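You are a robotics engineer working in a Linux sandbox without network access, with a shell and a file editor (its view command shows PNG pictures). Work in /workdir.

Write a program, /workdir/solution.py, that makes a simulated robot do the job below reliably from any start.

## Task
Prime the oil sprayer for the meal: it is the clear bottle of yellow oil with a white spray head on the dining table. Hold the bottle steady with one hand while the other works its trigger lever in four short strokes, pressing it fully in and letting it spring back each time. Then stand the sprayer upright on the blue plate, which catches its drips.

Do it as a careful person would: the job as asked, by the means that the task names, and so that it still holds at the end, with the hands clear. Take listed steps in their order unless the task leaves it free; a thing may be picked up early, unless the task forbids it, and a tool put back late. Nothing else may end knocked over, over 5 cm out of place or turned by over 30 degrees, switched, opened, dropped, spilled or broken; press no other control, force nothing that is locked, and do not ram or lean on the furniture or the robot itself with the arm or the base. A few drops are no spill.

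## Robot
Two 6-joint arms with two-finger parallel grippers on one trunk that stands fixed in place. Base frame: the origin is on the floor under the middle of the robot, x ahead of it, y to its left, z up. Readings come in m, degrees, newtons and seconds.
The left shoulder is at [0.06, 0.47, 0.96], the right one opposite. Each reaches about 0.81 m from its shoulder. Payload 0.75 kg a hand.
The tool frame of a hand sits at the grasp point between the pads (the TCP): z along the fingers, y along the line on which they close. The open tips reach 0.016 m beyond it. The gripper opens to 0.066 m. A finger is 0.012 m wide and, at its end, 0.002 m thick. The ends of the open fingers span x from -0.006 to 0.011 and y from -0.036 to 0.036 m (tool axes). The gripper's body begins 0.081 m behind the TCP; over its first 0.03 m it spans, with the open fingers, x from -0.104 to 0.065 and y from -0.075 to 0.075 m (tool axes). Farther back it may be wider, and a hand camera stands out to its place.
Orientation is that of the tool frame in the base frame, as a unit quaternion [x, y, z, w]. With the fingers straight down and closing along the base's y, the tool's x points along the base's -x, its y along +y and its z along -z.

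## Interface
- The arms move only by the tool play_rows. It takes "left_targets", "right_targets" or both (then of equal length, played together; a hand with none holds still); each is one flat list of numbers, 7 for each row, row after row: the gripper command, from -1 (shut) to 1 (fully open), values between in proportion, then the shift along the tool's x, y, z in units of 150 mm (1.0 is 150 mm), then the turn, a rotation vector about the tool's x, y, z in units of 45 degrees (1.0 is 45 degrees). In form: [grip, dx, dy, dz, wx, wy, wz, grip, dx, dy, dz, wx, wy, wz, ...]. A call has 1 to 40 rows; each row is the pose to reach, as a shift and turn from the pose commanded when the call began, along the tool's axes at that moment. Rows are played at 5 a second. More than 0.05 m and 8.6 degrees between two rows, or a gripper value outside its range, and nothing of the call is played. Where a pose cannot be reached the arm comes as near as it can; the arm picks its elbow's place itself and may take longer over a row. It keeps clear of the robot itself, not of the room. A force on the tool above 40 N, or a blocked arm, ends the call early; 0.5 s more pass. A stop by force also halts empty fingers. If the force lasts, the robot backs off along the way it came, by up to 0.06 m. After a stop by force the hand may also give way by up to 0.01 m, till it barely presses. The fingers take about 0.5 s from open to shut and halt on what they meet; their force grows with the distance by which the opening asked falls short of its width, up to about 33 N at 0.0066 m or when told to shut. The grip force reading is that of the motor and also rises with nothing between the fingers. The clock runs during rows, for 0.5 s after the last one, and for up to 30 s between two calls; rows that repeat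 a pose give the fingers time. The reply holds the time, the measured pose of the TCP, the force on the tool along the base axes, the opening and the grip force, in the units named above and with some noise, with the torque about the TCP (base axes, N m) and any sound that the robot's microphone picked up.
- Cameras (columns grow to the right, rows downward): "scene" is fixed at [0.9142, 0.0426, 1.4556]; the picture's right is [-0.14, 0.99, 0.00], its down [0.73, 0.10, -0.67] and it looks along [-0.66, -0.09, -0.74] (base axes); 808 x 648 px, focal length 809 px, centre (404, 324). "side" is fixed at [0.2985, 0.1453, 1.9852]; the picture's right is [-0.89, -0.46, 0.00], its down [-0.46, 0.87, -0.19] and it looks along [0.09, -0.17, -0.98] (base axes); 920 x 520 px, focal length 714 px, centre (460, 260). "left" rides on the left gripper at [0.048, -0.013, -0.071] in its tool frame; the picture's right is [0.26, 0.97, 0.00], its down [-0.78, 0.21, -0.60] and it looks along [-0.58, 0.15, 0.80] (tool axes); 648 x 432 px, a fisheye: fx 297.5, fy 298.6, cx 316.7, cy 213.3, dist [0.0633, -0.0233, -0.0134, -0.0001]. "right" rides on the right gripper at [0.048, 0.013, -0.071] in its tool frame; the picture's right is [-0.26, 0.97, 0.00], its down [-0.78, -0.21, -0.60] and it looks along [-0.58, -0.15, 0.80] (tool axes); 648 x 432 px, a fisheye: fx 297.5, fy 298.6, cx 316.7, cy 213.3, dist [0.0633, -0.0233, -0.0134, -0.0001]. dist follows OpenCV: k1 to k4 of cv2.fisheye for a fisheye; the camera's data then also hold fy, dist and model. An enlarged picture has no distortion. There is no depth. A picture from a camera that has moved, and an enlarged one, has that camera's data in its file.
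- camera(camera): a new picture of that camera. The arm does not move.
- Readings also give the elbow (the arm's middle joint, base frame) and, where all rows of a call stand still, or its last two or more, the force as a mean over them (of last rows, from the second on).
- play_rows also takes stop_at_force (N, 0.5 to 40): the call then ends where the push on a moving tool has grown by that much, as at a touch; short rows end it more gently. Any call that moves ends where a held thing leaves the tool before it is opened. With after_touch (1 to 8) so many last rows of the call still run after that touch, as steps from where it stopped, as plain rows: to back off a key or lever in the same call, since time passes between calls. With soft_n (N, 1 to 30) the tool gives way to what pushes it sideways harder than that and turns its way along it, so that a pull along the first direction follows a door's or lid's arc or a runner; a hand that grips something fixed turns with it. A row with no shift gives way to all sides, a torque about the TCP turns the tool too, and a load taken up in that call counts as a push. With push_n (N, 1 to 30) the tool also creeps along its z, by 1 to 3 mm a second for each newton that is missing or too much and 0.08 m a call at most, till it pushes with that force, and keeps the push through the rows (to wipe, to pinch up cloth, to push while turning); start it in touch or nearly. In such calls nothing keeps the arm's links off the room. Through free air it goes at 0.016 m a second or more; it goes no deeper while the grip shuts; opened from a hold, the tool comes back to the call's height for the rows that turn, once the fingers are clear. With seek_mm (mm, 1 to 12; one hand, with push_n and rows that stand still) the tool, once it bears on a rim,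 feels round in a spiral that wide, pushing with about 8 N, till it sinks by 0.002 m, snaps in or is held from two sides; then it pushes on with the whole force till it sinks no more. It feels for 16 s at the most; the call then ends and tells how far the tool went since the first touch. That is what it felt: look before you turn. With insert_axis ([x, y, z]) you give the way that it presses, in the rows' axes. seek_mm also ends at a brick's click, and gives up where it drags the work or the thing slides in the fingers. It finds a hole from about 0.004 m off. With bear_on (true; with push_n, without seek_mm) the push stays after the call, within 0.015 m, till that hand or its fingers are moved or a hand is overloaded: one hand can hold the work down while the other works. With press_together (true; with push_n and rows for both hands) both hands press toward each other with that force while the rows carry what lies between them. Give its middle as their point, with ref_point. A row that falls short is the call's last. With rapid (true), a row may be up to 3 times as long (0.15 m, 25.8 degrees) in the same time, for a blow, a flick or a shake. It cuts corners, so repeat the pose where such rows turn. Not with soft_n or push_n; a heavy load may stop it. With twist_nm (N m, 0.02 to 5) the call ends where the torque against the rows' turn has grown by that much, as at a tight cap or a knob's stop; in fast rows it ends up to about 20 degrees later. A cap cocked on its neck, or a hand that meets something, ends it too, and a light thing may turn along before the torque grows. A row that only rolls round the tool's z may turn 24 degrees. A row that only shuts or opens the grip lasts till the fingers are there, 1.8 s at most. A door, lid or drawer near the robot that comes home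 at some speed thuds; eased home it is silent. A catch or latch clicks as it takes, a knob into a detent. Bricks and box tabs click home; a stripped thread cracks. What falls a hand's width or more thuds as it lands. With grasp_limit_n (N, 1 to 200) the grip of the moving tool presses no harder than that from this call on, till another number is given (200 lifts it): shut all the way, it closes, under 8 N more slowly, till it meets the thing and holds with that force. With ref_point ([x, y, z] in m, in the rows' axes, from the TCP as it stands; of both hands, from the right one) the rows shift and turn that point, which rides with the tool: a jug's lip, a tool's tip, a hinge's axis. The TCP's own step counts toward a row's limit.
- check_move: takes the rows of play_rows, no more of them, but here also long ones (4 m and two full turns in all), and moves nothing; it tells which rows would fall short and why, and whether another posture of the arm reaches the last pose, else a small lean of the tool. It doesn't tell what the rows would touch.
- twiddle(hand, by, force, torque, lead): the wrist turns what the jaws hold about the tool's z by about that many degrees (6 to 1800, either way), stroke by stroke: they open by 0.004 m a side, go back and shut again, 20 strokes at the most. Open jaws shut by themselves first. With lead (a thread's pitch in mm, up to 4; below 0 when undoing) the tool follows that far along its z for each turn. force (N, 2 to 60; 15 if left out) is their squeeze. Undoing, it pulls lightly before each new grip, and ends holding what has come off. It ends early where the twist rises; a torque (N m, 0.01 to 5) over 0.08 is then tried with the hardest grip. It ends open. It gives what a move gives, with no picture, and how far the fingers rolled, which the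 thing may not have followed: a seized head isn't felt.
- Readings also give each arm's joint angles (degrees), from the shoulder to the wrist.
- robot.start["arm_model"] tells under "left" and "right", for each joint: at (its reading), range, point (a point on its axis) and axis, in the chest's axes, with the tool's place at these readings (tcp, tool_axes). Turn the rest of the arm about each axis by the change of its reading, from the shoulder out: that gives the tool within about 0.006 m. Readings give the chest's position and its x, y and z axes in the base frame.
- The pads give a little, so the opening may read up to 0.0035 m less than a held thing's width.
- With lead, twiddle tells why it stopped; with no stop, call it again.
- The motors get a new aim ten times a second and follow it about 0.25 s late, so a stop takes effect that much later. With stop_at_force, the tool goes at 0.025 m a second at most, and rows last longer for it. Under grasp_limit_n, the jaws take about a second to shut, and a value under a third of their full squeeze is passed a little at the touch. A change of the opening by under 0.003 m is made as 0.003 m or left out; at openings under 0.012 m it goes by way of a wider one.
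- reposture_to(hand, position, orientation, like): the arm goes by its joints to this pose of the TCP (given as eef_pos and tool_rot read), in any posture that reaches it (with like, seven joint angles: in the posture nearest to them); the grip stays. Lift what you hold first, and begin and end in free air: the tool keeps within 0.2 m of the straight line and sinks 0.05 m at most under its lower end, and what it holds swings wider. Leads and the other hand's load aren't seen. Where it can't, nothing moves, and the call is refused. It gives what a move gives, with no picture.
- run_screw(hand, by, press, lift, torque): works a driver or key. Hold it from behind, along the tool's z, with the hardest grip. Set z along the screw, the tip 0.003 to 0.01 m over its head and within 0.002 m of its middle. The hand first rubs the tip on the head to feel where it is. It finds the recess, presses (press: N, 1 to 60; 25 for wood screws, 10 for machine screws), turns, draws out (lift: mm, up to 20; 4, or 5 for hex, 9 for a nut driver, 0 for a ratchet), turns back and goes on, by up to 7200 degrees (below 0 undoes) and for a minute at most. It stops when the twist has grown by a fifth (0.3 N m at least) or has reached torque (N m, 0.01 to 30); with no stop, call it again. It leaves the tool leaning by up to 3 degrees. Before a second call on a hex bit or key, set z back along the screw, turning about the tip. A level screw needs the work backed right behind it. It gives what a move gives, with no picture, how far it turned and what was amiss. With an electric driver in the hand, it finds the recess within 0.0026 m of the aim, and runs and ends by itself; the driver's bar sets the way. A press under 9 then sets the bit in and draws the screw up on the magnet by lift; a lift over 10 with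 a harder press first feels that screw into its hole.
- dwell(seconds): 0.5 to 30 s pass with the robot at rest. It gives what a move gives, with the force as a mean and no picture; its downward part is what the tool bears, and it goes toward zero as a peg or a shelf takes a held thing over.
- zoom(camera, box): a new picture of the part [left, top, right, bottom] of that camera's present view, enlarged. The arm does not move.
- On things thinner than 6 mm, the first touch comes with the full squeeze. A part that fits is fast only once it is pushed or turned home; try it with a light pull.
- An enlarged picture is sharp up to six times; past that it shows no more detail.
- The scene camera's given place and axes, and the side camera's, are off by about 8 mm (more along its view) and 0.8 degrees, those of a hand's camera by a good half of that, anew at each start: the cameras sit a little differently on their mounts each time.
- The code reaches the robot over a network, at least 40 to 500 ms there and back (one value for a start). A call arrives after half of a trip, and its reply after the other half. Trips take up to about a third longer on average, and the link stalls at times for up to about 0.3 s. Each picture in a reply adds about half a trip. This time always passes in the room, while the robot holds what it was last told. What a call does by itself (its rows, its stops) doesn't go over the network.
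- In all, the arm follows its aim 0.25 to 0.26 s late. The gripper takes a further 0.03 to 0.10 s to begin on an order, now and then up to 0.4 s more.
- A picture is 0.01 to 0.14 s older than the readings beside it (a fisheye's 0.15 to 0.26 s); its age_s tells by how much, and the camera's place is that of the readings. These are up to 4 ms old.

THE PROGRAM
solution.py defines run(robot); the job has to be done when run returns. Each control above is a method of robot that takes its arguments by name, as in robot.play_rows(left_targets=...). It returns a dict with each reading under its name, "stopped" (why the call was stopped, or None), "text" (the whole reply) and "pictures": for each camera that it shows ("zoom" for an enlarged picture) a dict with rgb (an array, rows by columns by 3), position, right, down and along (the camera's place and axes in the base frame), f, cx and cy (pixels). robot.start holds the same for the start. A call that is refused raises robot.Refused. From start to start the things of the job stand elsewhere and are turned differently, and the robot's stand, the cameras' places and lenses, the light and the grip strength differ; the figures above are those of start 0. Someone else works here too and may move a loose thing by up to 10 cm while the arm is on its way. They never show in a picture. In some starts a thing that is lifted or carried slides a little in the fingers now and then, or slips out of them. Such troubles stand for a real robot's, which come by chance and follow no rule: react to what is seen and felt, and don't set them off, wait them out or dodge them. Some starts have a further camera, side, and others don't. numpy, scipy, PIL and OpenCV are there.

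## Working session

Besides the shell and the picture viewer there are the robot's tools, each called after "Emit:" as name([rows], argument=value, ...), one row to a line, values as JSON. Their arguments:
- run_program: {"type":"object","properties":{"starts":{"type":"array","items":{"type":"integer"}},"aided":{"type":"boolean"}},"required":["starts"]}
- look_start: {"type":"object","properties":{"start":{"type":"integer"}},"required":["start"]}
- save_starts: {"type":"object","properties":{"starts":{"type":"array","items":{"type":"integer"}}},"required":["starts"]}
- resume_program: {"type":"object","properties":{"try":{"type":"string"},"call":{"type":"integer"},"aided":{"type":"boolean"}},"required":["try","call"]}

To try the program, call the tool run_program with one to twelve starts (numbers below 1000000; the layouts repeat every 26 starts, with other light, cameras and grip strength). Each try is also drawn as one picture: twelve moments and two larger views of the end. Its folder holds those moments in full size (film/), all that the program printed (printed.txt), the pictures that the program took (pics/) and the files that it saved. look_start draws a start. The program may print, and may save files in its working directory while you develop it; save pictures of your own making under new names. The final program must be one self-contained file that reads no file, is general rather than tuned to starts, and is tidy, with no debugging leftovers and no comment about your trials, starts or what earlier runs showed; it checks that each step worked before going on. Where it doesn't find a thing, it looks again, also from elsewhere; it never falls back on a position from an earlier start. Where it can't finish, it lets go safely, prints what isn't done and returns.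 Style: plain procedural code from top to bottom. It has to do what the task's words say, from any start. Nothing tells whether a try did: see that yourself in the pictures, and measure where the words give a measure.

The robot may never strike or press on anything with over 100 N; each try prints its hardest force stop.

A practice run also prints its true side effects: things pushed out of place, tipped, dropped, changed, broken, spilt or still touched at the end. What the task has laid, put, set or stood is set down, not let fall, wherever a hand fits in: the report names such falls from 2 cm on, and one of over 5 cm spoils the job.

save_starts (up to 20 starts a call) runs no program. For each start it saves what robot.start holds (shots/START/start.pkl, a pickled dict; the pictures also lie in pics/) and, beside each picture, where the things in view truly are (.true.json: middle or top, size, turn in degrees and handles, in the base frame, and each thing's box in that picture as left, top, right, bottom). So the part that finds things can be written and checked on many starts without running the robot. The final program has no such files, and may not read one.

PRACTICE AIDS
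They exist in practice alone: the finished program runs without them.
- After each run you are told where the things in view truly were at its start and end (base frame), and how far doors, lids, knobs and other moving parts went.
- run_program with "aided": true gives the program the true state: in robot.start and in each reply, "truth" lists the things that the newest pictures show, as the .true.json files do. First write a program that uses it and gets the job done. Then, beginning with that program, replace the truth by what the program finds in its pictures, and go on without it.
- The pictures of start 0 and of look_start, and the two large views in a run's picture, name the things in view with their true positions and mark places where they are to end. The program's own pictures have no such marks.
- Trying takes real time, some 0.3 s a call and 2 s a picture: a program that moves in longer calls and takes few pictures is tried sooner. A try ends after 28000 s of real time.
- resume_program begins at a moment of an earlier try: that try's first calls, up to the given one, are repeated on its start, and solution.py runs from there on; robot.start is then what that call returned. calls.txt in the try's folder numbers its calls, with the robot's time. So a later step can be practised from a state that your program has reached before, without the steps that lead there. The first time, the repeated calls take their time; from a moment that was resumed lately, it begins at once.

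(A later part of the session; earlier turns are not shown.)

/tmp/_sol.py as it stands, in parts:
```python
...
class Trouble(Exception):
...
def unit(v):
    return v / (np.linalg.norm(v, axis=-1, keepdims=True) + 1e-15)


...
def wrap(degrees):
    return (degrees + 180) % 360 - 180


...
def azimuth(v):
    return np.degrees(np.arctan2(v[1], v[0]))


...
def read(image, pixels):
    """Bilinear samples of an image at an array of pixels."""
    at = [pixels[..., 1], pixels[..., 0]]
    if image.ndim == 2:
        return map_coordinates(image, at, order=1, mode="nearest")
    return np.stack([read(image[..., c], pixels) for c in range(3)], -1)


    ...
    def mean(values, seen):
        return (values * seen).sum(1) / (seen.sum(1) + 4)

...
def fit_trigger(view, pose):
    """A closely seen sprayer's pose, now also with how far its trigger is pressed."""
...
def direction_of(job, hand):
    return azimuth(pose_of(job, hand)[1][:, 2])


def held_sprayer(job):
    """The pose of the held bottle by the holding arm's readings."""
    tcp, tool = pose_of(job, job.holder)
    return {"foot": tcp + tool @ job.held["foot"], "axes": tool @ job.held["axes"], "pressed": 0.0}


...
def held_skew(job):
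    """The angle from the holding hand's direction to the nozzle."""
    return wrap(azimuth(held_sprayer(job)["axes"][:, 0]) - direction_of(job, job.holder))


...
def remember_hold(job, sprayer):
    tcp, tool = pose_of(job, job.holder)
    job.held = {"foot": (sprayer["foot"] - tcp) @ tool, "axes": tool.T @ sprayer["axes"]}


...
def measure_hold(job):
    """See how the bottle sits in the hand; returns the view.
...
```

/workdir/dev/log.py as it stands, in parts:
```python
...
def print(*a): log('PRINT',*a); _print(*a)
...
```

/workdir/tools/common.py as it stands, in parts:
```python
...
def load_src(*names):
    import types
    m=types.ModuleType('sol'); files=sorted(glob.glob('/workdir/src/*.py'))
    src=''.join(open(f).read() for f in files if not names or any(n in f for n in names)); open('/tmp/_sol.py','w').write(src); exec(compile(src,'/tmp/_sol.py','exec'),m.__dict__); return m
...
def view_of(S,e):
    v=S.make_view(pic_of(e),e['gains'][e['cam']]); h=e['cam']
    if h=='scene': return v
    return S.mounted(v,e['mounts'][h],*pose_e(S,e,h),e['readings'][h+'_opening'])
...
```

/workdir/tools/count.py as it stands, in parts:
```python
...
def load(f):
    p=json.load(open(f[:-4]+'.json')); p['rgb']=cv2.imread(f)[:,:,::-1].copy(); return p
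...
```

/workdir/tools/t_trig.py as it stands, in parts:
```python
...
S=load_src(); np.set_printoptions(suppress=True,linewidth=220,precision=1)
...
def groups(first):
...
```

```bash
cd /workdir && sed -n 1,330p src/40_job.py
```

```text
# ---------------------------------------------------------------- surveying the table

def look(job, camera):
    view = make_view(call(job, "camera", camera=camera)["pictures"][camera], job.gains[camera])
    if camera not in SIDE:
        return view
    return mounted(view, job.mounts[camera], *pose_of(job, camera), job.readings[camera + "_opening"])


def park(job, hand, lookout):
    joints = lookout * MIRROR[hand]
    if np.linalg.norm(pose_error(job, hand, forward(hand, joints))) > 0.05:
        travel(job, hand, joints)


def slide_to_level(view, foot, level):
    """Where a bottle's foot is, given its height: one picture tells little of its distance."""
    ray = foot - view["eye"]
    return foot + ray * (level - foot[2]) / ray[2]


def glance(job, camera):
    """A new view, and the sprayer in it if it shows."""
    view = look(job, camera)
    fit = search_sprayer(view, TABLE, 2 + 5 * (camera in SIDE))
    return SimpleNamespace(view=view, fit=fit, fixed=camera == "scene",
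                           foot=fit and slide_to_level(view, fit["foot"], TABLE))


def glance_from(job, lookout):
    for hand in ("right", "left"):
        park(job, hand, lookout)
    return [glance(job, hand) for hand in ("right", "left")]


def gather_obstacles(views, rough_views, foot, plate):
    """The obstacles in all views. Those whose place is only roughly known add just what the others have missed."""
    found = np.concatenate([search_obstacles(view, foot, plate) for view in views])
    for view in rough_views:
        spots = search_obstacles(view, foot, plate)
        gaps = np.linalg.norm(spots[:, None] - np.vstack([found, foot]), axis=2).min(1)
        found = np.vstack([found, spots[gaps > 0.14]])
    return found


def survey(job):
    """Find the sprayer, its nozzle, the plate and the obstacles, looking from more places if need be.

    A hand's camera is centimetres off from afar, so the views are shifted to agree on the sprayer's place,
    with the scene camera if it sees it. Returns None if the sprayer or the plate is not in sight.
    """
    glances = glance_from(job, NEAR_LOOKOUT)
    for lookout in LOOKOUTS:
        glances += glance_from(job, lookout) + [glance(job, "scene")]
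        sightings = [seen for seen in glances if seen.fit]
        if not sightings:
            continue
        groups = [[other for other in sightings if np.linalg.norm(other.foot - seen.foot) < 0.11] for seen in sightings]
        agreeing = max(groups, key=lambda group: sum(credit(seen.fit) for seen in group))
        agreeing.sort(key=lambda seen: (seen.fixed, credit(seen.fit)), reverse=True)
        views = [dict(seen.view, eye=seen.view["eye"] + agreeing[0].foot - seen.foot) for seen in agreeing]
        plate = next((middle for middle in map(search_plate, views) if middle is not None), None)
        scores = sum(nozzle_scores(seen.view, seen.fit) for seen in agreeing)
        if job.scene:
            scores += nozzle_guess(job.scene.nozzle, 15)
        nozzle = NOZZLE_ANGLES[scores.argmax()]
        lead = scores.max() - scores[np.abs(wrap(NOZZLE_ANGLES - nozzle)) > 30].max()
        sure = agreeing[0].fixed and (lead > 2 or job.strokes == STROKES)
        if plate is not None and (sure or lookout is LOOKOUTS[-1]):
            foot = agreeing[0].foot
            if np.linalg.norm(foot - plate) < 0.07:
                foot = slide_to_level(views[0], foot, TABLE + PLATE_FLOOR)
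            obstacles = gather_obstacles(views, [seen.view for seen in glances if not seen.fit], foot, plate)
            return SimpleNamespace(foot=foot, nozzle=nozzle, plate=plate, fixed=agreeing[0].fixed, obstacles=obstacles,
                                   home=job.scene.home if job.scene else foot, room=search_room(views, foot, plate))
    return None


# ---------------------------------------------------------------- holding the bottle

def direction_of(job, hand):
    return azimuth(pose_of(job, hand)[1][:, 2])


def held_sprayer(job):
    """The pose of the held bottle by the holding arm's readings."""
    tcp, tool = pose_of(job, job.holder)
    return {"foot": tcp + tool @ job.held["foot"], "axes": tool @ job.held["axes"], "pressed": 0.0}


def held_foot(job):
    """Where the held bottle's foot is in the survey's frame."""
    return held_sprayer(job)["foot"] - job.shift


def held_skew(job):
    """The angle from the holding hand's direction to the nozzle."""
    return wrap(azimuth(held_sprayer(job)["axes"][:, 0]) - direction_of(job, job.holder))


def round_glass(job):
    """Whether the holding fingers are as far apart as the glass is wide."""
    return abs(job.readings[job.holder + "_opening"] - HELD_OPENING) < 0.005


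def remember_hold(job, sprayer):
    tcp, tool = pose_of(job, job.holder)
    job.held = {"foot": (sprayer["foot"] - tcp) @ tool, "axes": tool.T @ sprayer["axes"]}


def take_hold(job, hand, sprayer):
    set_grip(job, hand, -1)
    job.holder = hand
    remember_hold(job, sprayer)


def seat(sprayer, tcp):
    """How high a hand is on the bottle, and the way from the hand to the bottle's axis."""
    height = (tcp - sprayer["foot"]) @ sprayer["axes"][:, 2]
    return height, sprayer["foot"] + height * sprayer["axes"][:, 2] - tcp


def measure_hold(job):
    """See how the bottle sits in the hand; returns the view.

    A fit counts only if it has the bottle between the fingers at a height where it is as wide as their opening.
    """
    view, expected = look(job, job.holder), held_sprayer(job)
    (tcp, tool), axis = pose_of(job, job.holder), expected["axes"][:, 2]
    opening = job.readings[job.holder + "_opening"]
    low, high = GLASS_GRIPS if opening > HELD_OPENING - 0.007 else NECK_GRIPS
    if seat(expected, tcp)[0] < low:
        expected["foot"] = tcp - (low + 0.012) * axis
        remember_hold(job, expected)

    def worth(fit):
        height, offset = seat(fit, tcp)
        possible = low < height < high and np.linalg.norm(offset) < 0.025 and abs(offset @ tool[:, 1]) < 0.006
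        return possible * merit(fit) - 0.5 * np.linalg.norm(fit["axes"][:, 2] - axis)

    sprayer = fit_sprayer(view, expected, (0.01, 0.01, 0.03), 14)
    if worth(sprayer) < FAIR_MERIT or not round_glass(job):
        slid = dict(expected, foot=tcp - (high - 0.022) * axis)
        fits = [fit_sprayer(view, slid, (0.015, 0.015, 0.022), 22, lower) for lower in ("oil", "neck")]
        sprayer = max([sprayer, *fits], key=lambda fit: worth(fit) + 0.15 * (fit is sprayer))
    if worth(sprayer) < WEAK_MERIT:
        tippings = [spin(np.radians(angle) * tool[:, 1]) for angle in (-26, 26)]
        tipped = [dict(expected, foot=tcp + tipping @ (expected["foot"] - tcp), axes=tipping @ expected["axes"])
                  for tipping in tippings]
        sprayer = max([sprayer] + [fit_sprayer(view, guess, 0.03, 16) for guess in tipped], key=worth)
    if worth(sprayer) < WEAK_MERIT - 0.05 or opening < HEAD_RADIUS:
        raise Trouble("the bottle is not seen between the fingers")
    remember_hold(job, sprayer)
    return view


def grip_is_firm(job):
    """Whether the bottle still sits where the fingers closed on it."""
    axis = job.held["axes"][:, 2]
    return (round_glass(job) and np.linalg.norm(job.held["foot"] + GRASP_HEIGHT * axis) < 0.012
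            and axis @ aim(0, GRASP_PITCH)[2] > np.cos(np.radians(12)))


def has_moved(job):
    """Whether the scene camera now sees the sprayer somewhere else than it did in the survey."""
    view = look(job, "scene")
    fit = job.scene.fixed and search_sprayer(view, TABLE, 2)
    return bool(fit) and np.linalg.norm(slide_to_level(view, fit["foot"], job.scene.foot[2]) - job.scene.foot) > 0.025


def grasp(job, hand, direction):
    """Close a hand round the glass, steering by its own camera. The open fingers clear it by 3 mm."""
    sprayer = upright(job.scene.foot, job.scene.nozzle)
    descend(job, hand, backed_off(hold_pose(sprayer["foot"], direction), 0.02))
    if has_moved(job):
        raise Trouble("the sprayer has been moved")
    standoff, scores = LOOK_DISTANCE, nozzle_guess(job.scene.nozzle, 10)
    for _ in range(10):
        view = look(job, hand)
        sprayer = fit_sprayer(view, sprayer, 0.008 + 2.6 * standoff ** 2, 4 + 20 * standoff)
        if merit(sprayer) < (GOOD_MERIT if standoff else WEAK_MERIT):
            raise Trouble("the sprayer is not where it was")
        scores += nozzle_scores(view, sprayer)
        if standoff == LOOK_DISTANCE:
            sprayer["foot"][2] = max(sprayer["foot"][2], TABLE - 0.01)
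        lean = spin(np.cross(UP, sprayer["axes"][:, 2]))
        place, attitude = hold_pose(np.zeros(3), direction, standoff)
        offset = pose_error(job, hand, (sprayer["foot"] + lean @ place, attitude))[0] @ attitude
        if standoff > 0.05 or (np.abs(offset) < [0.005, 0.0015 if standoff else 0.004, 0.005]).all():
            if not standoff:
                break
            standoff = next(nearer for nearer in (0.08, 0.033, 0.0) if nearer < standoff)
        place, attitude = hold_pose(np.zeros(3), direction, standoff)
        goal = sprayer["foot"] + lean @ place, lean @ attitude
        drive(job, hand, goal, 0.04 + standoff / 2)
        move(job, hand, goal, 0.04, 0.004)
    else:
        raise Trouble("the fingers do not get round the bottle")
    take_hold(job, hand, pointed(sprayer, NOZZLE_ANGLES[scores.argmax()]))
    job.shift = held_sprayer(job)["foot"] - job.scene.foot
    job.plumb = sprayer["axes"][:, 2] if can_stand(job) else UP, direction
    measure_hold(job)
    if not grip_is_firm(job):
        raise Trouble("the bottle sits badly between the fingers")


def carry_pose(job, foot, direction):
    """The tool pose that has the held bottle upright, with its foot at a place of the survey's frame.

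    What stood upright at the grasp leans a little by the arm's readings; part of that error turns with the hand.
    """
    attitude, (plumb, grasped) = aim(direction, GRASP_PITCH), job.plumb
    plumb = unit(plumb + turn("z", direction - grasped) @ plumb)
    attitude = spin(np.cross(attitude @ job.held["axes"][:, 2], plumb)) @ attitude
    return foot + job.shift - attitude @ job.held["foot"], attitude


def can_stand(job, shift=0, margin=0.0):
    """Whether there is level ground under the held bottle, or so far beside it, and not the plate's slope or rim."""
    away = np.linalg.norm(on_table(held_foot(job) + shift) - job.scene.plate)
    return not PLATE_WELL - margin < away < PLATE_RADIUS + 0.04


def draw_in(job):
    """Slide a bottle that stands too far out to be lifted a little way toward the shoulder."""
    hand = job.holder
    for _ in range(4):
        inward = -0.015 * heading(joints_of(job, hand)[0])
        if not (overburdened(job, hand) and can_stand(job, inward) and grip_is_firm(job)):
            return
        tcp, tool = pose_of(job, hand)
        drive(job, hand, (tcp + inward + 0.002 * UP, tool), 0.03)
        measure_hold(job)


def carry(job, foot, direction):
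    """Lift the bottle and take it over a spot in short legs, checking the hold after each."""
    hand = job.holder
    start, facing = on_table(held_foot(job)), direction_of(job, hand)
    legs = int(np.ceil(max(np.linalg.norm(foot - start) / LEG, abs(direction - facing) / 30, 1)))
    aloft = held_foot(job)[2] > TABLE + HOVER / 2
    for part in np.linspace(0, 1, legs + 1)[int(aloft):]:
        waypoint = start + part * (foot - start)
        crossing = part < 1 and PLATE_WELL < np.linalg.norm(waypoint - job.scene.plate) < PLATE_RADIUS + 0.07
        waypoint[2] = TABLE + HOVER + 0.007 * crossing
        for _ in range(3):
            move(job, hand, carry_pose(job, waypoint, facing + part * (direction - facing)), 0.06, 0.005)
            measure_hold(job)
            if not grip_is_firm(job) and can_stand(job):
                raise Trouble("the bottle has slid in the fingers")
            if held_foot(job)[2] > TABLE + HOVER - 0.01:
                break
        else:
            raise Trouble("the bottle does not stay up")


def sight_held(job):
    """For each view, its line of sight and how far the held bottle is seen from its supposed place beside the plate.

    The scene camera also tells of the plate's place when the holding hand hides the bottle.
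    """
    hand, foot = OTHER[job.holder], held_foot(job)
    sights = {}
    for camera, lookout in [("scene", LOOKOUTS[0])] + [(hand, lookout) for lookout in LOOKOUTS]:
        park(job, hand, lookout)
        view = look(job, camera)
        plate, fit = search_plate(view), search_sprayer(view, foot[2], 5 + 5 * (camera in SIDE))
        found = fit and np.linalg.norm(fit["foot"] - foot) < 0.12
        if plate is not None and (found or (camera == "scene" and job.scene.fixed)):
            seen = slide_to_level(view, fit["foot"], foot[2]) if found else foot
            sights[camera] = unit(seen - view["eye"]), (seen - plate) - (foot - job.scene.plate)
        if hand in sights:
            break
    return sights.values()


def check_place(job):
    """Correct the supposed places of the held bottle and the plate by a look; returns by how much.

    A view counts only across its line of sight, and the arm's readings count as much as a view.
    What all views put down as too far off for an error of these readings is a move of the plate.
    """
    sights = sight_held(job)
    least = min((miss for _, miss in sights), key=np.linalg.norm, default=np.zeros(3))
    if np.linalg.norm(least) > 0.04:
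        job.scene.plate = job.scene.plate - least
        return np.linalg.norm(least)
    weight, pull = np.eye(3), np.zeros(3)
    for ray, miss in sights:
        across = np.eye(3) - np.outer(ray, ray)
        weight, pull = weight + across, pull + across @ miss
    drift = np.linalg.solve(weight, pull) * [1, 1, 0]
    job.shift = job.shift - drift
    return np.linalg.norm(drift)


def bring(job, choose, tolerance):
    """Carry the bottle to the place that choose names, until a look shows it there and the plate where it was."""
    for _ in range(4):
        cost, foot, direction = choose()
        if not np.isfinite(cost):
            raise Trouble("the holding hand does not reach the place where the bottle has to go")
        carry(job, foot, direction)
        if check_place(job) < tolerance:
            return


def bring_over_plate(job):
    bring(job, lambda: choose_placing(job.scene, job.holder, direction_of(job, job.holder)), 0.015)


def straighten(job):
    """Make a bottle that has tipped between the pads hang upright, turning the hand in if the arm is too short."""
    hand = job.holder
    for _ in range(3):
        measure_hold(job)
        foot = held_foot(job)
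        foot[2] = max(foot[2], TABLE + 0.02)
        goals = [carry_pose(job, foot, direction)
                 for direction in np.linspace(direction_of(job, hand), joints_of(job, hand)[0], 12)]
        if np.linalg.norm(pose_error(job, hand, goals[0])[1]) < np.radians(4):
            return
        move(job, hand, next((goal for goal in goals if strain(hand, goal) < np.inf), goals[0]), 0.04, 0.005)


def set_down(job):
    """Lower the bottle in short steps until the hand stays farther above its goal than friction can hold it."""
    hand = job.holder
```

```bash
cd /workdir && sed -n 330,630p src/40_job.py
```

```text
    hand = job.holder
    goal, tool = pose_of(job, hand)
    lag = 0.023 * np.linalg.norm((goal - SHOULDER[hand])[:2])
    for _ in range(18):
        before, goal = pose_of(job, hand)[0][2], goal - 0.01 * UP
        drive(job, hand, (goal, tool), 0.02)
        height = pose_of(job, hand)[0][2]
        if (before - height < 0.003 and height - goal[2] > lag) or job.readings[hand + "_opening"] < HEAD_RADIUS:
            return
    raise Trouble("the bottle finds nothing to stand on")


def watch(job, hand, sprayer, pulled=(0, 0, 0)):
    """The standing bottle as an open hand sees it now, or else as it was. It may have followed the hand's last pull."""
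    view, guess = look(job, hand), dict(sprayer, foot=sprayer["foot"] + np.multiply(pulled, 0.4))
    reach = 0.01 + 0.4 * np.linalg.norm(pulled)
    fit = max((fit_sprayer(view, guess, reach, 8, lower) for lower in ("oil", "neck")), key=merit)
    return fit if merit(fit) > WEAK_MERIT else sprayer


def centre(job, hand, sprayer):
    """Centre an open hand on the bottle, which may have settled against a finger."""
    for _ in range(3):
        tcp, tool = pose_of(job, hand)
        aside = seat(sprayer, tcp)[1] @ tool[:, 1]
        if abs(aside) < 0.0015:
            break
        drive(job, hand, (tcp + np.clip(aside, -0.005, 0.005) * tool[:, 1], tool), 0.02)
        sprayer = watch(job, hand, sprayer)
    return sprayer


def unhook(job, hand, sprayer):
    """Lower an open hand that may have caught the trigger. Where it meets the top of the glass, it backs off."""
    for _ in range(6):
        sprayer = centre(job, hand, sprayer)
        tcp, tool = pose_of(job, hand)
        if tcp[2] - job.shift[2] < TABLE + GRASP_HEIGHT - 0.005:
            break
        drive(job, hand, (tcp - 0.015 * UP, tool), 0.02)
        reached = pose_of(job, hand)[0]
        if tcp[2] - reached[2] < 0.009:
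            drive(job, hand, (reached + 0.006 * UP, tool), 0.02)
        sprayer = watch(job, hand, sprayer)
    return sprayer


def stand(job):
    """Stand the held bottle on level ground, take the pressure off it and open the hand; returns it as seen then."""
    hand = job.holder
    if not can_stand(job, margin=0.012):
        with suppress(Trouble):
            bring_over_plate(job)
    if job.readings[hand + "_opening"] > HEAD_RADIUS:
        with suppress(Trouble):
            straighten(job)
        set_down(job)
    with suppress(Trouble):
        measure_hold(job)
    sprayer = held_sprayer(job)
    job.holder, job.scene.nozzle = None, azimuth(sprayer["axes"][:, 0])
    settle(job, hand)
    set_grip(job, hand, 1)
    return watch(job, hand, sprayer)


def release(job, hand, sprayer):
    """Draw an open hand back until the bottle is seen to stand clear of it."""
    stood = sprayer = centre(job, hand, sprayer)
    along = heading(direction_of(job, hand))
    pull = -0.025 * along
    for _ in range(8):
        tcp, tool = pose_of(job, hand)
        if seat(sprayer, tcp)[1] @ along > WAY_BACK - 0.003:
            return
        move(job, hand, (tcp + pull, tool), 0.05, 0.012)
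        before, sprayer = sprayer, watch(job, hand, sprayer, pull)
        if sprayer is before or (seat(stood, tcp)[1] - seat(sprayer, tcp)[1]) @ along > 0.012:
            sprayer = unhook(job, hand, sprayer)


def rise(job, hand):
    """Raise an empty hand clear of the table and open it."""
    travel(job, hand, raised(hand, pose_of(job, hand)))
    job.low[hand] = False
    if job.grip[hand] < 1:
        set_grip(job, hand, 1)


def withdraw(job, hand):
    """Draw an empty hand back along its fingers and raise it. One that has worked the trigger first steps aside."""
    tcp, tool = pose_of(job, hand)
    if job.holder:
        tcp = tcp + 0.015 * held_sprayer(job)["axes"][:, 0]
        drive(job, hand, (tcp, tool), 0.05)
    move(job, hand, (tcp - WAY_BACK * heading(direction_of(job, hand)), tool), 0.05, 0.015)
    rise(job, hand)


def let_go(job):
    """Stand the bottle if it is held, again if it is seen to lean, and take both hands away from the table."""
    holder = job.holder
    for hand in SIDE:
        if job.low[hand] and hand != holder:
            withdraw(job, hand)
    if not holder:
        return
    sprayer = stand(job)
    for _ in range(2):
        if sprayer["axes"][2, 2] < np.cos(np.radians(GREATEST_LEAN)):
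            take_hold(job, holder, sprayer)
            job.plumb = UP, direction_of(job, holder)
            with suppress(Trouble):
                straighten(job)
                check_place(job)
            sprayer = stand(job)
    release(job, holder, sprayer)
    rise(job, holder)


# ---------------------------------------------------------------- working the trigger

def trigger_angle(job):
    """How far the trigger is pressed, as the holding hand's camera sees it once the fit has settled on the nozzle."""
    view = measure_hold(job)
    sprayer = held_sprayer(job)
    for _ in range(3):
        before, sprayer = sprayer, fit_trigger(view, sprayer)
        if abs(wrap(azimuth(sprayer["axes"][:, 0]) - azimuth(before["axes"][:, 0]))) < 4:
            break
    if sprayer["quality"].get("trigger", 0) < 0.3:
        raise Trouble("the holding hand does not see the trigger")
    remember_hold(job, sprayer)
    return sprayer["pressed"]


def sight_trigger(job, hand, skew):
    """Bring the free hand to where its camera shows the held sprayer well; returns the sprayer as seen from there.

    If the trigger turns out to be too far for that arm, the holding hand brings it nearer.
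    """
    sprayer = upright(held_foot(job), azimuth(held_sprayer(job)["axes"][:, 0]))
    descend(job, hand, backed_off(viewing_pose(hand, sprayer, skew, 0), -0.01))
    for near in range(6):
        view = look(job, hand)
        fits = [fit_sprayer(view, sprayer, 0.03 if near else 0.06, 9, lower) for lower in ("oil", "neck")]
        fits = [refine_sprayer(view, fit, list(CUES), (0.004, 3, 1, 0.01), [4, 3, 2, 2]) for fit in fits]
        seen = max(fits, key=merit)
        if merit(seen) < SURE_MERIT:
            break
        surprise = trigger_tip(seen) - trigger_tip(sprayer)
        sprayer["foot"] += surprise
        excess = stretch_of(hand, press_pose(sprayer, skew)) - LONGEST_STRETCH
        if excess > 0.003:
            nearer = -(excess + 0.005) * heading(inverse(hand, *press_pose(sprayer, skew))[0])
            carry(job, on_table(held_foot(job)) + nearer, direction_of(job, job.holder))
            sprayer["foot"] += nearer
        elif near and np.linalg.norm(surprise) < 0.012:
            return seen
        move(job, hand, viewing_pose(hand, sprayer, skew), 0.08, 0.004)
    raise Trouble("the free hand does not find the trigger")


def approach_trigger(job, hand, skew):
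    """Close the free hand and line it up with the trigger; returns the pose to press from.

    The bottle hangs upright, so a lean that it seems to have is an error in the hand's readings,
    and the way to the trigger is turned back by as much.
    """
    sprayer = sight_trigger(job, hand, skew)
    way = trigger_tip(sprayer) - pose_of(job, hand)[0]
    sprayer["foot"] += spin(np.cross(sprayer["axes"][:, 2], UP)) @ way - way
    set_grip(job, hand, -1)
    move(job, hand, press_pose(sprayer, skew, 0.055), 0.08, 0.004)
    return press_pose(sprayer, skew)


def stroke(job, hand, side, proven):
    """Press the trigger ever harder until it is seen at its stop or goes no farther, and let it spring back.

    The pressing hand swings about its wrist while both arms brace against the force. Shoulders and elbows leave
    part of it to their friction, which keeps the force that the robot reckons from its motors under its limit.
    A stop by that force comes at the end of the swing and eases the hand off before the picture is taken,
    so a stopped stroke counts if its push has proven enough in this hold.
    """
    holder, (tcp, tool) = job.holder, pose_of(job, hand)
    outward, axis = side * pose_of(job, holder)[1][:, 1], held_sprayer(job)["axes"][:, 2]
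    joints = {name: joints_of(job, name) for name in SIDE}
    brace = {hand: push_lead(hand, joints[hand], -outward),
             holder: push_lead(holder, joints[holder], outward, trigger_tip(job.held))}
    now = rest = {name: joints[name] + job.lead[name] for name in SIDE}
    angles = {}
    try:
        while True:
            swung = spin(side * (READY_GAP - 0.002 + 0.0006 * job.push) / HAND * axis) @ tool
            leads = {name: job.push * brace[name] for name in SIDE}
            aims = {name: rest[name] + leads[name] - np.clip(leads[name], -UNBRACED, UNBRACED) for name in SIDE}
            aims[hand] += inverse(hand, tcp + HAND * (swung - tool)[:, 2], swung) - joints[hand]
            stopped = play(job, {name: np.linspace(now[name], aims[name], 5) for name in SIDE})
            now = {name: joints_of(job, name) + job.lead[name] for name in SIDE} if stopped else aims
            angles[job.push] = trigger_angle(job)
            angle = max(angles.values())
            enough = next(push for push in angles if angles[push] > angle - 0.6)
            alike = [push for push in angles if push >= enough and angles[push] > angle - 1.5]
            if len(alike) > 1 and angle > TRIGGER_IN - 1.5 * (len(alike) > 2):
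                job.fully_in, job.push = min(angle - 0.6, job.fully_in), enough
            firm = grip_is_firm(job)
            last_try = stopped or job.push >= HARDEST_PUSH or not firm
            seen_in = angle > job.fully_in or (last_try and angle > TRIGGER_IN - bool(stopped))
            if seen_in or (stopped and proven and firm):
                job.strokes += 1
                return
            if stopped:
                return
            if last_try or (angle < TRIGGER_OUT / 2 and job.push > 12):
                raise Trouble("the trigger does not go fully in")
            step = np.clip(0.03 * job.push * (20 - angle), 2 if job.push > 14 else 4, 4.5)
            job.push = min(job.push + step, HARDEST_PUSH)
    finally:
        play(job, {name: np.linspace(now[name], rest[name], 5) for name in SIDE})


def prime(job):
    """Work the trigger until the sprayer has had all its strokes."""
    hand, skew = OTHER[job.holder], held_skew(job)
    place, attitude = approach_trigger(job, hand, skew)
    place -= trigger_tip(held_sprayer(job))
    job.fully_in, job.push, earlier = TRIGGER_STOP, LIGHTEST_PUSH, job.strokes
    for _ in range(STROKES + 3):
        if trigger_angle(job) > TRIGGER_OUT:
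            raise Trouble("the trigger has not sprung back")
        if job.strokes == STROKES:
            withdraw(job, hand)
            return
        if not grip_is_firm(job):
            raise Trouble("the bottle has slid in the fingers")
        move(job, hand, (place + trigger_tip(held_sprayer(job)), attitude), 0.08, 0.003)
        settle(job, hand)
        stroke(job, hand, np.sign(skew), job.strokes > earlier)
    raise Trouble("the strokes keep being stopped")


# ---------------------------------------------------------------- the job

def begin(robot):
    job = SimpleNamespace(robot=robot, readings=robot.start, scene=None, holder=None,
                          strokes=0, tried=[], fruitless=0,
                          grip=dict.fromkeys(SIDE, 1), low=dict.fromkeys(SIDE, False),
                          lead=dict.fromkeys(SIDE, np.zeros(6)), trim=dict.fromkeys(SIDE, np.zeros(6)))
    pictures = robot.start["pictures"]
    job.gains = {camera: colour_gains(pictures[camera]["rgb"]) for camera in ("scene", *SIDE)}
    job.mounts = {hand: calibrate_mount(make_view(pictures[hand], job.gains[hand]), *pose_of(job, hand),
                                        robot.start[hand + "_opening"]) for hand in SIDE}
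    return job


def handle_sprayer(job):
    """Take the sprayer and finish the job with it, or else bring it where it stands handier for the next grasp."""
    plan = plan_grasp(job.scene, job.strokes == STROKES, job.tried)
    job.tried.append((plan.hand, plan.approach, job.scene.foot))
    job.fruitless += 1
    grasp(job, plan.hand, plan.approach)
    job.fruitless = 0
    draw_in(job)
    if not plan.final:
        bring(job, lambda: (0, plan.foot, plan.direction), 0.02)
        return
    if job.strokes < STROKES:
        skew = held_skew(job)
        if abs(abs(skew) - 90) > GREATEST_SKEW:
            raise Trouble("the trigger does not point to the side of the holding hand")
        bring(job, lambda: choose_station(job.scene, plan.hand, skew), 0.025)
        prime(job)
    bring_over_plate(job)


def run(robot):
    job = begin(robot)
    for attempt in range(ATTEMPTS + 1):
        placed = False
        try:
            let_go(job)
            scene = survey(job) or survey(job)
            placed = scene is not None and np.linalg.norm(scene.foot - scene.plate) < PLATE_WELL
            if placed and job.strokes == STROKES:
                print("The sprayer is primed and stands on the blue plate.")
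                return
            if not scene or attempt >= ATTEMPTS - 1 or job.fruitless == FRUITLESS_GRASPS:
                break
            job.scene = scene
            handle_sprayer(job)
        except (Trouble, robot.Refused) as trouble:
            print(f"Starting again: {trouble}")
    if job.strokes < STROKES:
        print(f"Not done: {STROKES - job.strokes} of the {STROKES} strokes are missing.")
    if not placed:
        print("Not done: the sprayer is not seen standing on the blue plate.")
```

```bash
cd /workdir && cat tools/common.py && cat tools/t_noz.py && cat dev/log.py && ls runs | tail -30
```

```text
import pickle,json,numpy as np,cv2,glob,os
def load_start(i):
    s=pickle.load(open(f'/workdir/shots/{i}/start.pkl','rb')); t={}
    for c in s['pictures']:
        for th in json.load(open(f'/workdir/shots/{i}/pics/000_{c}.true.json'))['things']: t[th['name']]=th
    return s,t
def load_pic(path):
    p=json.load(open(path[:-4]+'.json')); p={k:(np.array(v) if isinstance(v,list) else v) for k,v in p.items()}
    p['rgb']=cv2.imread(path)[:,:,::-1].copy(); return p
def proj(p,X):
    d=np.asarray(X,float)-p['position']; x,y,z=d@p['right'],d@p['down'],d@p['along']
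    if p.get('model')=='fisheye':
        r=np.hypot(x,y)+1e-12; t=np.arctan2(r,z); k=p['dist']; td=t*(1+k[0]*t**2+k[1]*t**4+k[2]*t**6+k[3]*t**8)
        return np.stack([p['cx']+p['f']*td*x/r,p['cy']+p['fy']*td*y/r],-1)
    z=np.maximum(z,1e-3)
    return np.stack([p['cx']+p['f']*x/z,p['cy']+p.get('fy',p['f'])*y/z],-1)
def montage(ims,cols,path):
    h,w=ims[0].shape[:2]; ims=[cv2.resize(i,(w,h)) if i.shape[:2]!=(h,w) else i for i in ims]
    while len(ims)%cols: ims.append(np.zeros_like(ims[0]))
    cv2.imwrite(path,np.vstack([np.hstack(ims[r:r+cols]) for r in range(0,len(ims),cols)]))
def wire(im,pic,O,taz,R=np.eye(3),col=(0,0,255),s=1):
    a=np.radians(taz); n=np.array([np.cos(a),np.sin(a),0]); m=np.array([-n[1],n[0],0]); th=np.linspace(0,2*np.pi,60)
    def dr(P): cv2.polylines(im,[np.round(((proj(pic,O+P@R.T)+0.5)*s-0.5)*8).astype(np.int32)],False,col,1,cv2.LINE_AA,3)
    for r,z in ((0.027,0.006),(0.027,0.095),(0.0225,0.135),(0.0235,0.172),(0.0235,0.232)): dr(np.stack([r*np.cos(th),r*np.sin(th),0*th+z],1))
    for seg in ([(0.031,0,0.22),(0.046,0,0.18),(0.051,0,0.166)],[(0,.009,.24),(.038,.009,.24),(.038,-.009,.24),(0,-.009,.24)]): dr(np.array([q[0]*n+q[1]*m+[0,0,q[2]] for q in seg]))
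def load_src(*names):
    import types
    m=types.ModuleType('sol'); files=sorted(glob.glob('/workdir/src/*.py'))
    src=''.join(open(f).read() for f in files if not names or any(n in f for n in names)); open('/tmp/_sol.py','w').write(src); exec(compile(src,'/tmp/_sol.py','exec'),m.__dict__); return m
def draw(S,view,pose,names=('oil','head','nozzle','trigger'),s=1,im=None):
    if im is None: im=cv2.resize((view['rgb'][:,:,::-1]*255).astype(np.uint8),None,fx=s,fy=s,interpolation=cv2.INTER_CUBIC)
    for n in names:
        P,_=S.placed_outline(view,pose,n)
        if len(P):
            for uv,ok in zip(S.project(view,P),S.in_sight(view,P)): cv2.circle(im,tuple(np.round(((uv+0.5)*s-0.5)*8).astype(int).tolist()),8,(0,0,255) if ok else (255,0,0),-1,cv2.LINE_AA,3)
    return im
def true_foot(t):
    o=t['oil sprayer']; a=np.radians(o['yaw']); return np.array([o['centre'][0]+0.004*np.cos(a),o['centre'][1]+0.004*np.sin(a),o['foot_top_z'][0]]),(o['yaw']+360)%360-180
def collected():
    out={}
    for f in sorted(glob.glob('/workdir/runs/00[89]_start*/data.pkl')):
        d=pickle.load(open(f,'rb'))
        if len(d)>5: out[int(f.split('start')[1].split('/')[0])]={(e['tag'],e['cam']):e for e in d}
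    return dict(sorted(out.items()))
def views_of(S,d):
    """calibrated views for one collected start"""
    gains={c:S.colour_gains(d['start',c]['pic']['rgb']) for c in('left','right','scene')}; mounts={}; V={}
    def pose(e,h): r=e['readings']; return np.array(r[h+'_eef_pos']),S.Rotation.from_quat(r[h+'_tool_rot']).as_matrix(),r[h+'_opening']
    for h in('left','right'): mounts[h]=S.calibrate_mount(S.make_view(d['start',h]['pic'],gains[h]),*pose(d['start',h],h))
    for (tag,c),e in d.items():
        v=S.make_view(e['pic'],gains[c]); V[tag,c]=v if c=='scene' else S.mounted(v,mounts[c],*pose(e,c))
    return V
def view_of(S,e):
    v=S.make_view(pic_of(e),e['gains'][e['cam']]); h=e['cam']
    if h=='scene': return v
    return S.mounted(v,e['mounts'][h],*pose_e(S,e,h),e['readings'][h+'_opening'])
def pose_e(S,e,h): r=e['readings']; return np.array(r[h+'_eef_pos']),S.Rotation.from_quat(r[h+'_tool_rot']).as_matrix()
def run_data(path):
    D=pickle.load(open(path+'/data.pkl','rb'))
    for i,e in enumerate(D):
        if isinstance(e,dict) and 'pic' in e and 'rgb' not in e['pic']: e['file']=f'{path}/d{i:03d}.png'
    return D
def pic_of(e): return dict(e['pic'],rgb=cv2.imread(e['file'])[:,:,::-1].copy()) if 'file' in e else e['pic']
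# crops of holder pictures with the outlines as tracked by trigger_angle
import sys; sys.path.insert(0,'/workdir/tools')
from common import *
from types import SimpleNamespace
S=load_src(); ims=[]
for a in sys.argv[1:]:
    r,i=a.split(':'); D=run_data('/workdir/runs/'+r); e=D[int(i)]
    job=SimpleNamespace(held=e['held'],holder=e['holder'],readings=e['readings']); v=view_of(S,e); S.look=lambda j,c:v
    ang=S.trigger_angle(job); p=dict(S.held_sprayer(job),pressed=ang)
    im=cv2.resize((np.clip(v['rgb'],0,1)*255).astype(np.uint8)[:,:,::-1],None,fx=3,fy=3,interpolation=cv2.INTER_CUBIC)
    for n,c in(('neck',(0,255,0)),('head',(255,0,0)),('nozzle',(0,0,255)),('trigger',(255,0,255))):
        pts,_=S.placed_outline(v,p,n); s=S.in_sight(v,pts)
        for q in S.project(v,pts[s]): cv2.circle(im,tuple(int(x) for x in (q+.5)*3-.5),1,c,-1)
    c=(S.project(v,p['foot']+p['axes']@[0.02,0,0.19])*3).astype(int); im=cv2.copyMakeBorder(im,300,300,300,300,cv2.BORDER_CONSTANT)
    im=im[c[1]+300-200:c[1]+300+200,c[0]+300-200:c[0]+300+200].copy(); A=job.held['axes']
    cv2.putText(im,f"{a[-6:]} {ang:.1f} nz{np.degrees(np.arctan2(A[1,0],A[2,0])):.0f}",(4,16),0,.6,(0,0,255),2); ims.append(im)
while len(ims)%3: ims.append(ims[0]*0)
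cv2.imwrite('/tmp/a.png',np.vstack([np.hstack(ims[k:k+3]) for k in range(0,len(ims),3)]))


# ======== dev logging
import pickle, time as _time, traceback
np.set_printoptions(suppress=True,linewidth=200)
LOG=open('log.txt','w'); DATA=[]; TRUTH={}; STACK=[]
_print=print
def log(*a): LOG.write('  '*len(STACK)+' '.join(map(str,a))+'\n'); LOG.flush()
def print(*a): log('PRINT',*a); _print(*a)
def tr():
    o=TRUTH.get('oil sprayer')
    if not o: return ''
    a=np.radians(o['yaw']); return f"[true ({o['centre'][0]+0.004*np.cos(a):.3f},{o['centre'][1]+0.004*np.sin(a):.3f},{o['foot_top_z'][0]:.3f}) nz {wrap(o['yaw']+180):.0f} tilt {o.get('tilt')} trig {TRUTH.get('oil sprayer trigger',{}).get('now')}]"
_call=call; NCALL=[0]
def call(job,name,**k):
    r=_call(job,name,**k); NCALL[0]+=1
    TRUTH.update({t['name']:t for t in r.get('truth',[])})
    if r.get('stopped'): log('STOPPED',name,r['stopped'],'|',r.get('text','')[:300])
    if name=='camera':
        pic=dict(r['pictures'][k['camera']]); cv2.imwrite(f'd{len(DATA):03d}.png',pic.pop('rgb')[:,:,::-1],[cv2.IMWRITE_PNG_COMPRESSION,1]); log(f'pic {len(DATA)}',k['camera']) if 0 else None
        DATA.append(dict(n=NCALL[0],tag='/'.join(STACK),cam=k['camera'],pic=pic,readings={a:b for a,b in job.readings.items() if a not in('pictures','arm_model')},truth=dict(TRUTH),held=getattr(job,'held',None),holder=getattr(job,'holder',None),gains=job.gains,mounts=job.mounts))
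    else:
        t=r.get('text','')
        for l in t.split('\n'):
            if 'out of reach' in l: log('REACH',l)
        if 'sound' in t.lower() or 'microphone' in t.lower(): log('SOUND',[l for l in t.split('\n') if 'sound' in l.lower() or 'microphone' in l.lower()])
    return r
def _wrap(name,after=None):
    f=globals()[name]
    def g(*a,**k):
        log(f'>{name} #{NCALL[0]}',*[np.round(x,3) if isinstance(x,(np.ndarray,float)) else x for x in a if isinstance(x,(str,int,float,np.ndarray,np.integer))]); STACK.append(name)
        try: r=f(*a,**k)
        except Trouble as e: raise
        finally: STACK.pop()
        if after: log(f'<{name}',after(r,*a))
        return r
    globals()[name]=g
def _after(name,after):
    f=globals()[name]
    def g(*a,**k):
        r=f(*a,**k); log(name,after(r,*a,**k)); return r
    globals()[name]=g
def ps(p): return f'[{len(DATA)-1}] None' if p is None else f"[{len(DATA)-1}] foot {np.round(p['foot'],4)} lean {np.round(np.degrees(p['axes'][:2,2]),1)} nz {azimuth(p['axes'][:,0]):.1f} q {([round(float(v),2) for v in p.get('quality',{}).values()])}"
def hs(job,h): return f"{h[0]} {np.round(job.readings[h+'_eef_pos'],3)} F{np.round(job.readings[h+'_force']).astype(int)} o{job.readings[h+'_opening']}"
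def inh(job): 
    a=job.held['axes']; return f"grip point in tool {np.round((job.held['foot']+GRASP_HEIGHT*a[:,2])*1e3,1)} axis {np.round(np.degrees(a[:,2]),1)} nozzle {np.degrees(np.arctan2(a[1,0],a[2,0])):.1f}"
_after('drive',lambda r,job,h,g,*a,**k:f"{hs(job,h)} err {np.round(-pose_error(job,h,g)[0]*1e3,1)} {np.round(-np.degrees(pose_error(job,h,g)[1]),1)} t{job.readings['t']} {tr()}")
_after('travel',lambda r,job,h,g,*a:f"{hs(job,h)} err {np.round(-pose_error(job,h,forward(h,g))[0]*1e3,1)} q{job.readings[h+'_joint angles']} t{job.readings['t']}")
_after('set_grip',lambda r,job,h,g:f"{hs(job,h)} {tr()}")
_after('search_sprayer',lambda r,*a:ps(r))
_fit=fit_sprayer
def fit_sprayer(*a):
    r=_fit(*a); DATA[-1].setdefault('fits',[]).append(dict(start=a[1],args=a[2:],result=r))
    if 'survey' not in STACK and 'check_place' not in STACK and ('prime' not in STACK or 'approach_trigger' in STACK or merit(r)<2.1): log('fit',ps(r))
    return r
_after('search_plate',lambda r,*a:f"{None if r is None else np.round(r,3)} 0.99 true {TRUTH.get('side plate',{}).get('centre')}")
_after('plan_grasp',lambda r,*a:str(r).replace('np.float64','').replace('np.int64',''))
_after('trigger_angle',lambda r,job:f"{r} {inh(job)} {tr()} [{len(DATA)-1}] push {job.push:.1f} F {[np.round(np.linalg.norm(job.readings[h+'_force'])) .item() for h in SIDE]} o{job.readings[job.holder+'_opening']} ")
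_mh=measure_hold
def measure_hold(job):
    r=_mh(job)
    if 'prime' not in STACK: log('hold',inh(job),f"z{held_foot(job)[2]:.3f}",tr())
    return r
_dr=drive; JOINTS=[]
def drive(job,h,g,*a,**k):
    q0=joints_of(job,h); trim=job.trim[h].copy(); r=_dr(job,h,g,*a,**k)
    JOINTS.append(dict(hand=h,q0=q0,goal=inverse(h,*g),q=joints_of(job,h),trim=trim,holder=job.holder==h,tag='/'.join(STACK)))
    return r

_wrap('survey',lambda s,job:'None' if not s else f"foot {np.round(s.foot,3)} nz {s.nozzle} plate {np.round(s.plate,3)} obst {len(s.obstacles)} {tr()}")
_wrap('grasp',lambda r,job,*a:f"{inh(job)} shift {np.round(job.shift,3)} {tr()}")
_wrap('approach_trigger',lambda r,*a:np.round(r[0],4))
for n in ('carry','prime','set_down','straighten','withdraw','stroke','release','unhook','stand'): _wrap(n)
_run=run
def run(robot):
    TRUTH.update({t['name']:t for t in robot.start.get('truth',[])}); t0=_time.process_time()
    try: _run(robot)
    except Exception as e: log(traceback.format_exc()); _print('EXC',repr(e)[:200])
    log('END calls',NCALL[0],'cpu',round(_time.process_time()-t0,1),tr())
    pickle.dump(DATA,open('data.pkl','wb')); pickle.dump(JOINTS,open('joints.pkl','wb'))
_wrap('draw_in')
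_wrap('check_place',lambda r,job:f"{r:.3f} believed {np.round((held_foot(job)-job.scene.plate)[:2]*1e3)} {tr()} plate {TRUTH.get('side plate',{}).get('centre')}")
_after('sight_held',lambda r,job:[(np.round(a,2),np.round(b[:2]*1e3)) for a,b in r])
_ss=spare_shoulder
def spare_shoulder(job,h,g):
    r=_ss(job,h,g)
    if overburdened(job,h): log('burden',round(burden(h,pose_of(job,h)),3),'eased',round(wrap(azimuth(r[1][:,2])-azimuth(g[1][:,2])),1),'shoulder',joints_of(job,h)[1].round(1),'->',inverse(h,*r)[1].round(1))
    return r
_after('has_moved',lambda r,job:r)
_after('sight_trigger',lambda r,*a:ps(r))
_wrap('rise',lambda r,*a:tr())
065_start563
065_start565
065_start566
065_start567
065_start569
065_start591
066_start624
066_start625
066_start626
066_start627
066_start628
066_start629
066_start630
066_start631
066_start632
066_start633
066_start634
066_start635
067_start636
067_start637
067_start638
067_start639
067_start640
067_start641
067_start642
067_start643
067_start644
067_start645
067_start646
067_start647
```

```bash
cd /workdir && cat > tools/c_trig.py <<'EOF'
# caches the hold as measured for each logged holder picture during priming
import sys; sys.path.insert(0,'/workdir/tools')
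from t_trig import *
def one(a):
    n,g=a; out=[]
    for i,e in g:
        job=SimpleNamespace(held=e['held'],holder=e['holder'],readings=e['readings']); v=view_of(S,e); S.look=lambda job,c:v
        try: S.measure_hold(job)
        except S.Trouble: pass
        o=e['truth']['oil sprayer']
        out.append(dict(run=n,i=i,e={k:e[k] for k in('pic','file','gains','mounts','cam','readings','holder','held')},after=job.held,true=e['truth']['oil sprayer trigger']['now'],
                        skew=S.wrap(o['yaw']+180-S.direction_of(job,job.holder))))
    return out
if __name__=='__main__':
    with Pool(2) as p: R=p.map(one,groups(int(sys.argv[1])),1)
    pickle.dump(R,open('/workdir/exp/trig_cache.pkl','wb')); print(len(R),sum(map(len,R)))
EOF
ls runs | cut -c1-3 | uniq -c | tail -25; ls runs/05[0-9]*/data.pkl | wc -l; time OMP_NUM_THREADS=1 python3 tools/c_trig.py 56
```

```text
     12 043
      3 044
      4 045
      5 046
      5 047
      6 048
      6 049
     12 050
     12 051
     12 052
     12 053
     12 054
      4 055
      4 056
      3 057
      3 058
      3 059
      8 060
      8 061
     12 062
     12 063
     12 064
     12 065
     12 066
     12 067
75
77 894
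real	3m37.099s
user	6m49.378s
sys	0m16.137s
```

```bash
cd /workdir && cat > tools/b_trig.py <<'EOF'
# sequential benchmark of trigger fits on the cached holds: b_trig.py variant [first run]
import sys; sys.path.insert(0,'/workdir/tools')
from common import *
from multiprocessing import Pool
from types import SimpleNamespace
S=load_src(); np.set_printoptions(suppress=True,linewidth=220,precision=1)
exec(open('/workdir/tools/v_trig.py').read(),S.__dict__)
F=getattr(S,'v_'+sys.argv[1])
def group(g):
    out=[]; nose=g[0]['e']['held']['axes'][:,0]
    for f in g:
        e=f['e']; A=f['after']['axes']; z=A[:,2]; x=S.unit(nose-z*(nose@z))
        job=SimpleNamespace(held=dict(foot=f['after']['foot'],axes=np.stack([x,np.cross(z,x),z],1)),holder=e['holder'],readings=e['readings'])
        p=F(view_of(S,e),S.held_sprayer(job)); S.remember_hold(job,p); nose=job.held['axes'][:,0]
        out.append(dict(run=f['run'],i=f['i'],true=f['true'],a=p['pressed'],q=p['quality'].get('trigger',0),dn=S.wrap(S.held_skew(job)-f['skew']),skew=f['skew'],pose=p,e=e))
    return out
if __name__=='__main__':
    G=[g for g in pickle.load(open('/workdir/exp/trig_cache.pkl','rb')) if int(g[0]['run'][:3])>=int((sys.argv+[0])[2])]
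    with Pool(2) as p: R=p.map(group,G,1)
    pickle.dump(R,open(f'/tmp/b_{sys.argv[1]}.pkl','wb'))
    A=np.array([(f['true'],f['a'],f['q']) for g in R for f in g])
    for name,m in(('rest',A[:,0]<1),('mid',(A[:,0]>1)&(A[:,0]<16)),('full',A[:,0]>=16)):
        d=A[m,1]-A[m,0]; print(name,m.sum(),'mean %.2f sd %.2f'%(d.mean(),d.std()),np.round(np.percentile(d,[0,1,5,50,95,99,100]),2))
    J=np.concatenate([np.array([f['dn'] for f in g])-np.median([f['dn'] for f in g]) for g in R]); print('nozzle wander sd %.2f'%J.std(),np.percentile(abs(J),[50,90,99,100]),'lost',(A[:,2]<.3).sum())
    print('off',sorted((round(float(f['a']-f['true']),1),f['run'][-3:]+':'+str(f['i']),round(f['true'])) for g in R for f in g if abs(f['a']-f['true'])>(1.2 if f['true']>=12 else 3)))
EOF
cat > tools/v_trig.py <<'EOF'
def v_single(view,p): return fit_trigger(view,p)
def v_refit(view,sprayer):
    for _ in range(3):
        before, sprayer = sprayer, fit_trigger(view, sprayer)
        if abs(wrap(azimuth(sprayer["axes"][:, 0]) - azimuth(before["axes"][:, 0]))) < 4: break
    return sprayer
EOF
export OMP_NUM_THREADS=1; time python3 tools/b_trig.py single
```

```text
rest 382 mean 0.45 sd 1.59 [-3.7 -3.4 -2.8  0.7  2.6  3.5  4.9]
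mid 87 mean -0.01 sd 0.59 [-1.5 -1.4 -1.1  0.   0.8  1.3  1.4]
full 425 mean 0.05 sd 0.64 [-4.5 -3.3 -0.8  0.1  0.7  1.1  2.4]
nozzle wander sd 1.34 [ 0.5  1.8  4.9 10.9] lost 1
off [(-4.5, '641:33', 20), (-4.2, '641:34', 20), (-4.1, '641:35', 20), (-3.7, '287:123', 0), (-3.6, '641:36', 20), (-3.5, '562:115', 0), (-3.5, '643:52', 0), (-3.5, '643:59', 0), (-3.4, '305:45', 0), (-3.4, '639:58', 0), (-3.4, '641:38', 20), (-3.3, '540:53', 0), (-3.3, '566:66', 0), (-3.2, '276:54', 0), (-3.2, '305:49', 0), (-3.2, '305:53', 0), (-3.2, '305:55', 0), (-3.2, '541:55', 0), (-3.1, '283:53', 0), (-3.1, '305:51', 0), (-3.1, '641:37', 20), (-1.8, '534:33', 20), (-1.5, '646:107', 16), (-1.4, '287:126', 14), (-1.2, '534:35', 20), (-1.2, '569:56', 20), (1.3, '641:25', 20), (1.4, '641:23', 15), (1.4, '641:27', 20), (1.5, '563:31', 20), (2.4, '591:64', 17), (3.0, '642:54', 0), (3.1, '529:76', 0), (3.1, '533:49', 0), (3.1, '642:56', 0), (3.5, '533:44', 0), (3.5, '642:49', 0), (3.6, '591:74', 0), (4.7, '642:58', 0), (4.9, '636:54', 0)]
real	4m19.308s
user	8m27.405s
sys	0m2.283s
```

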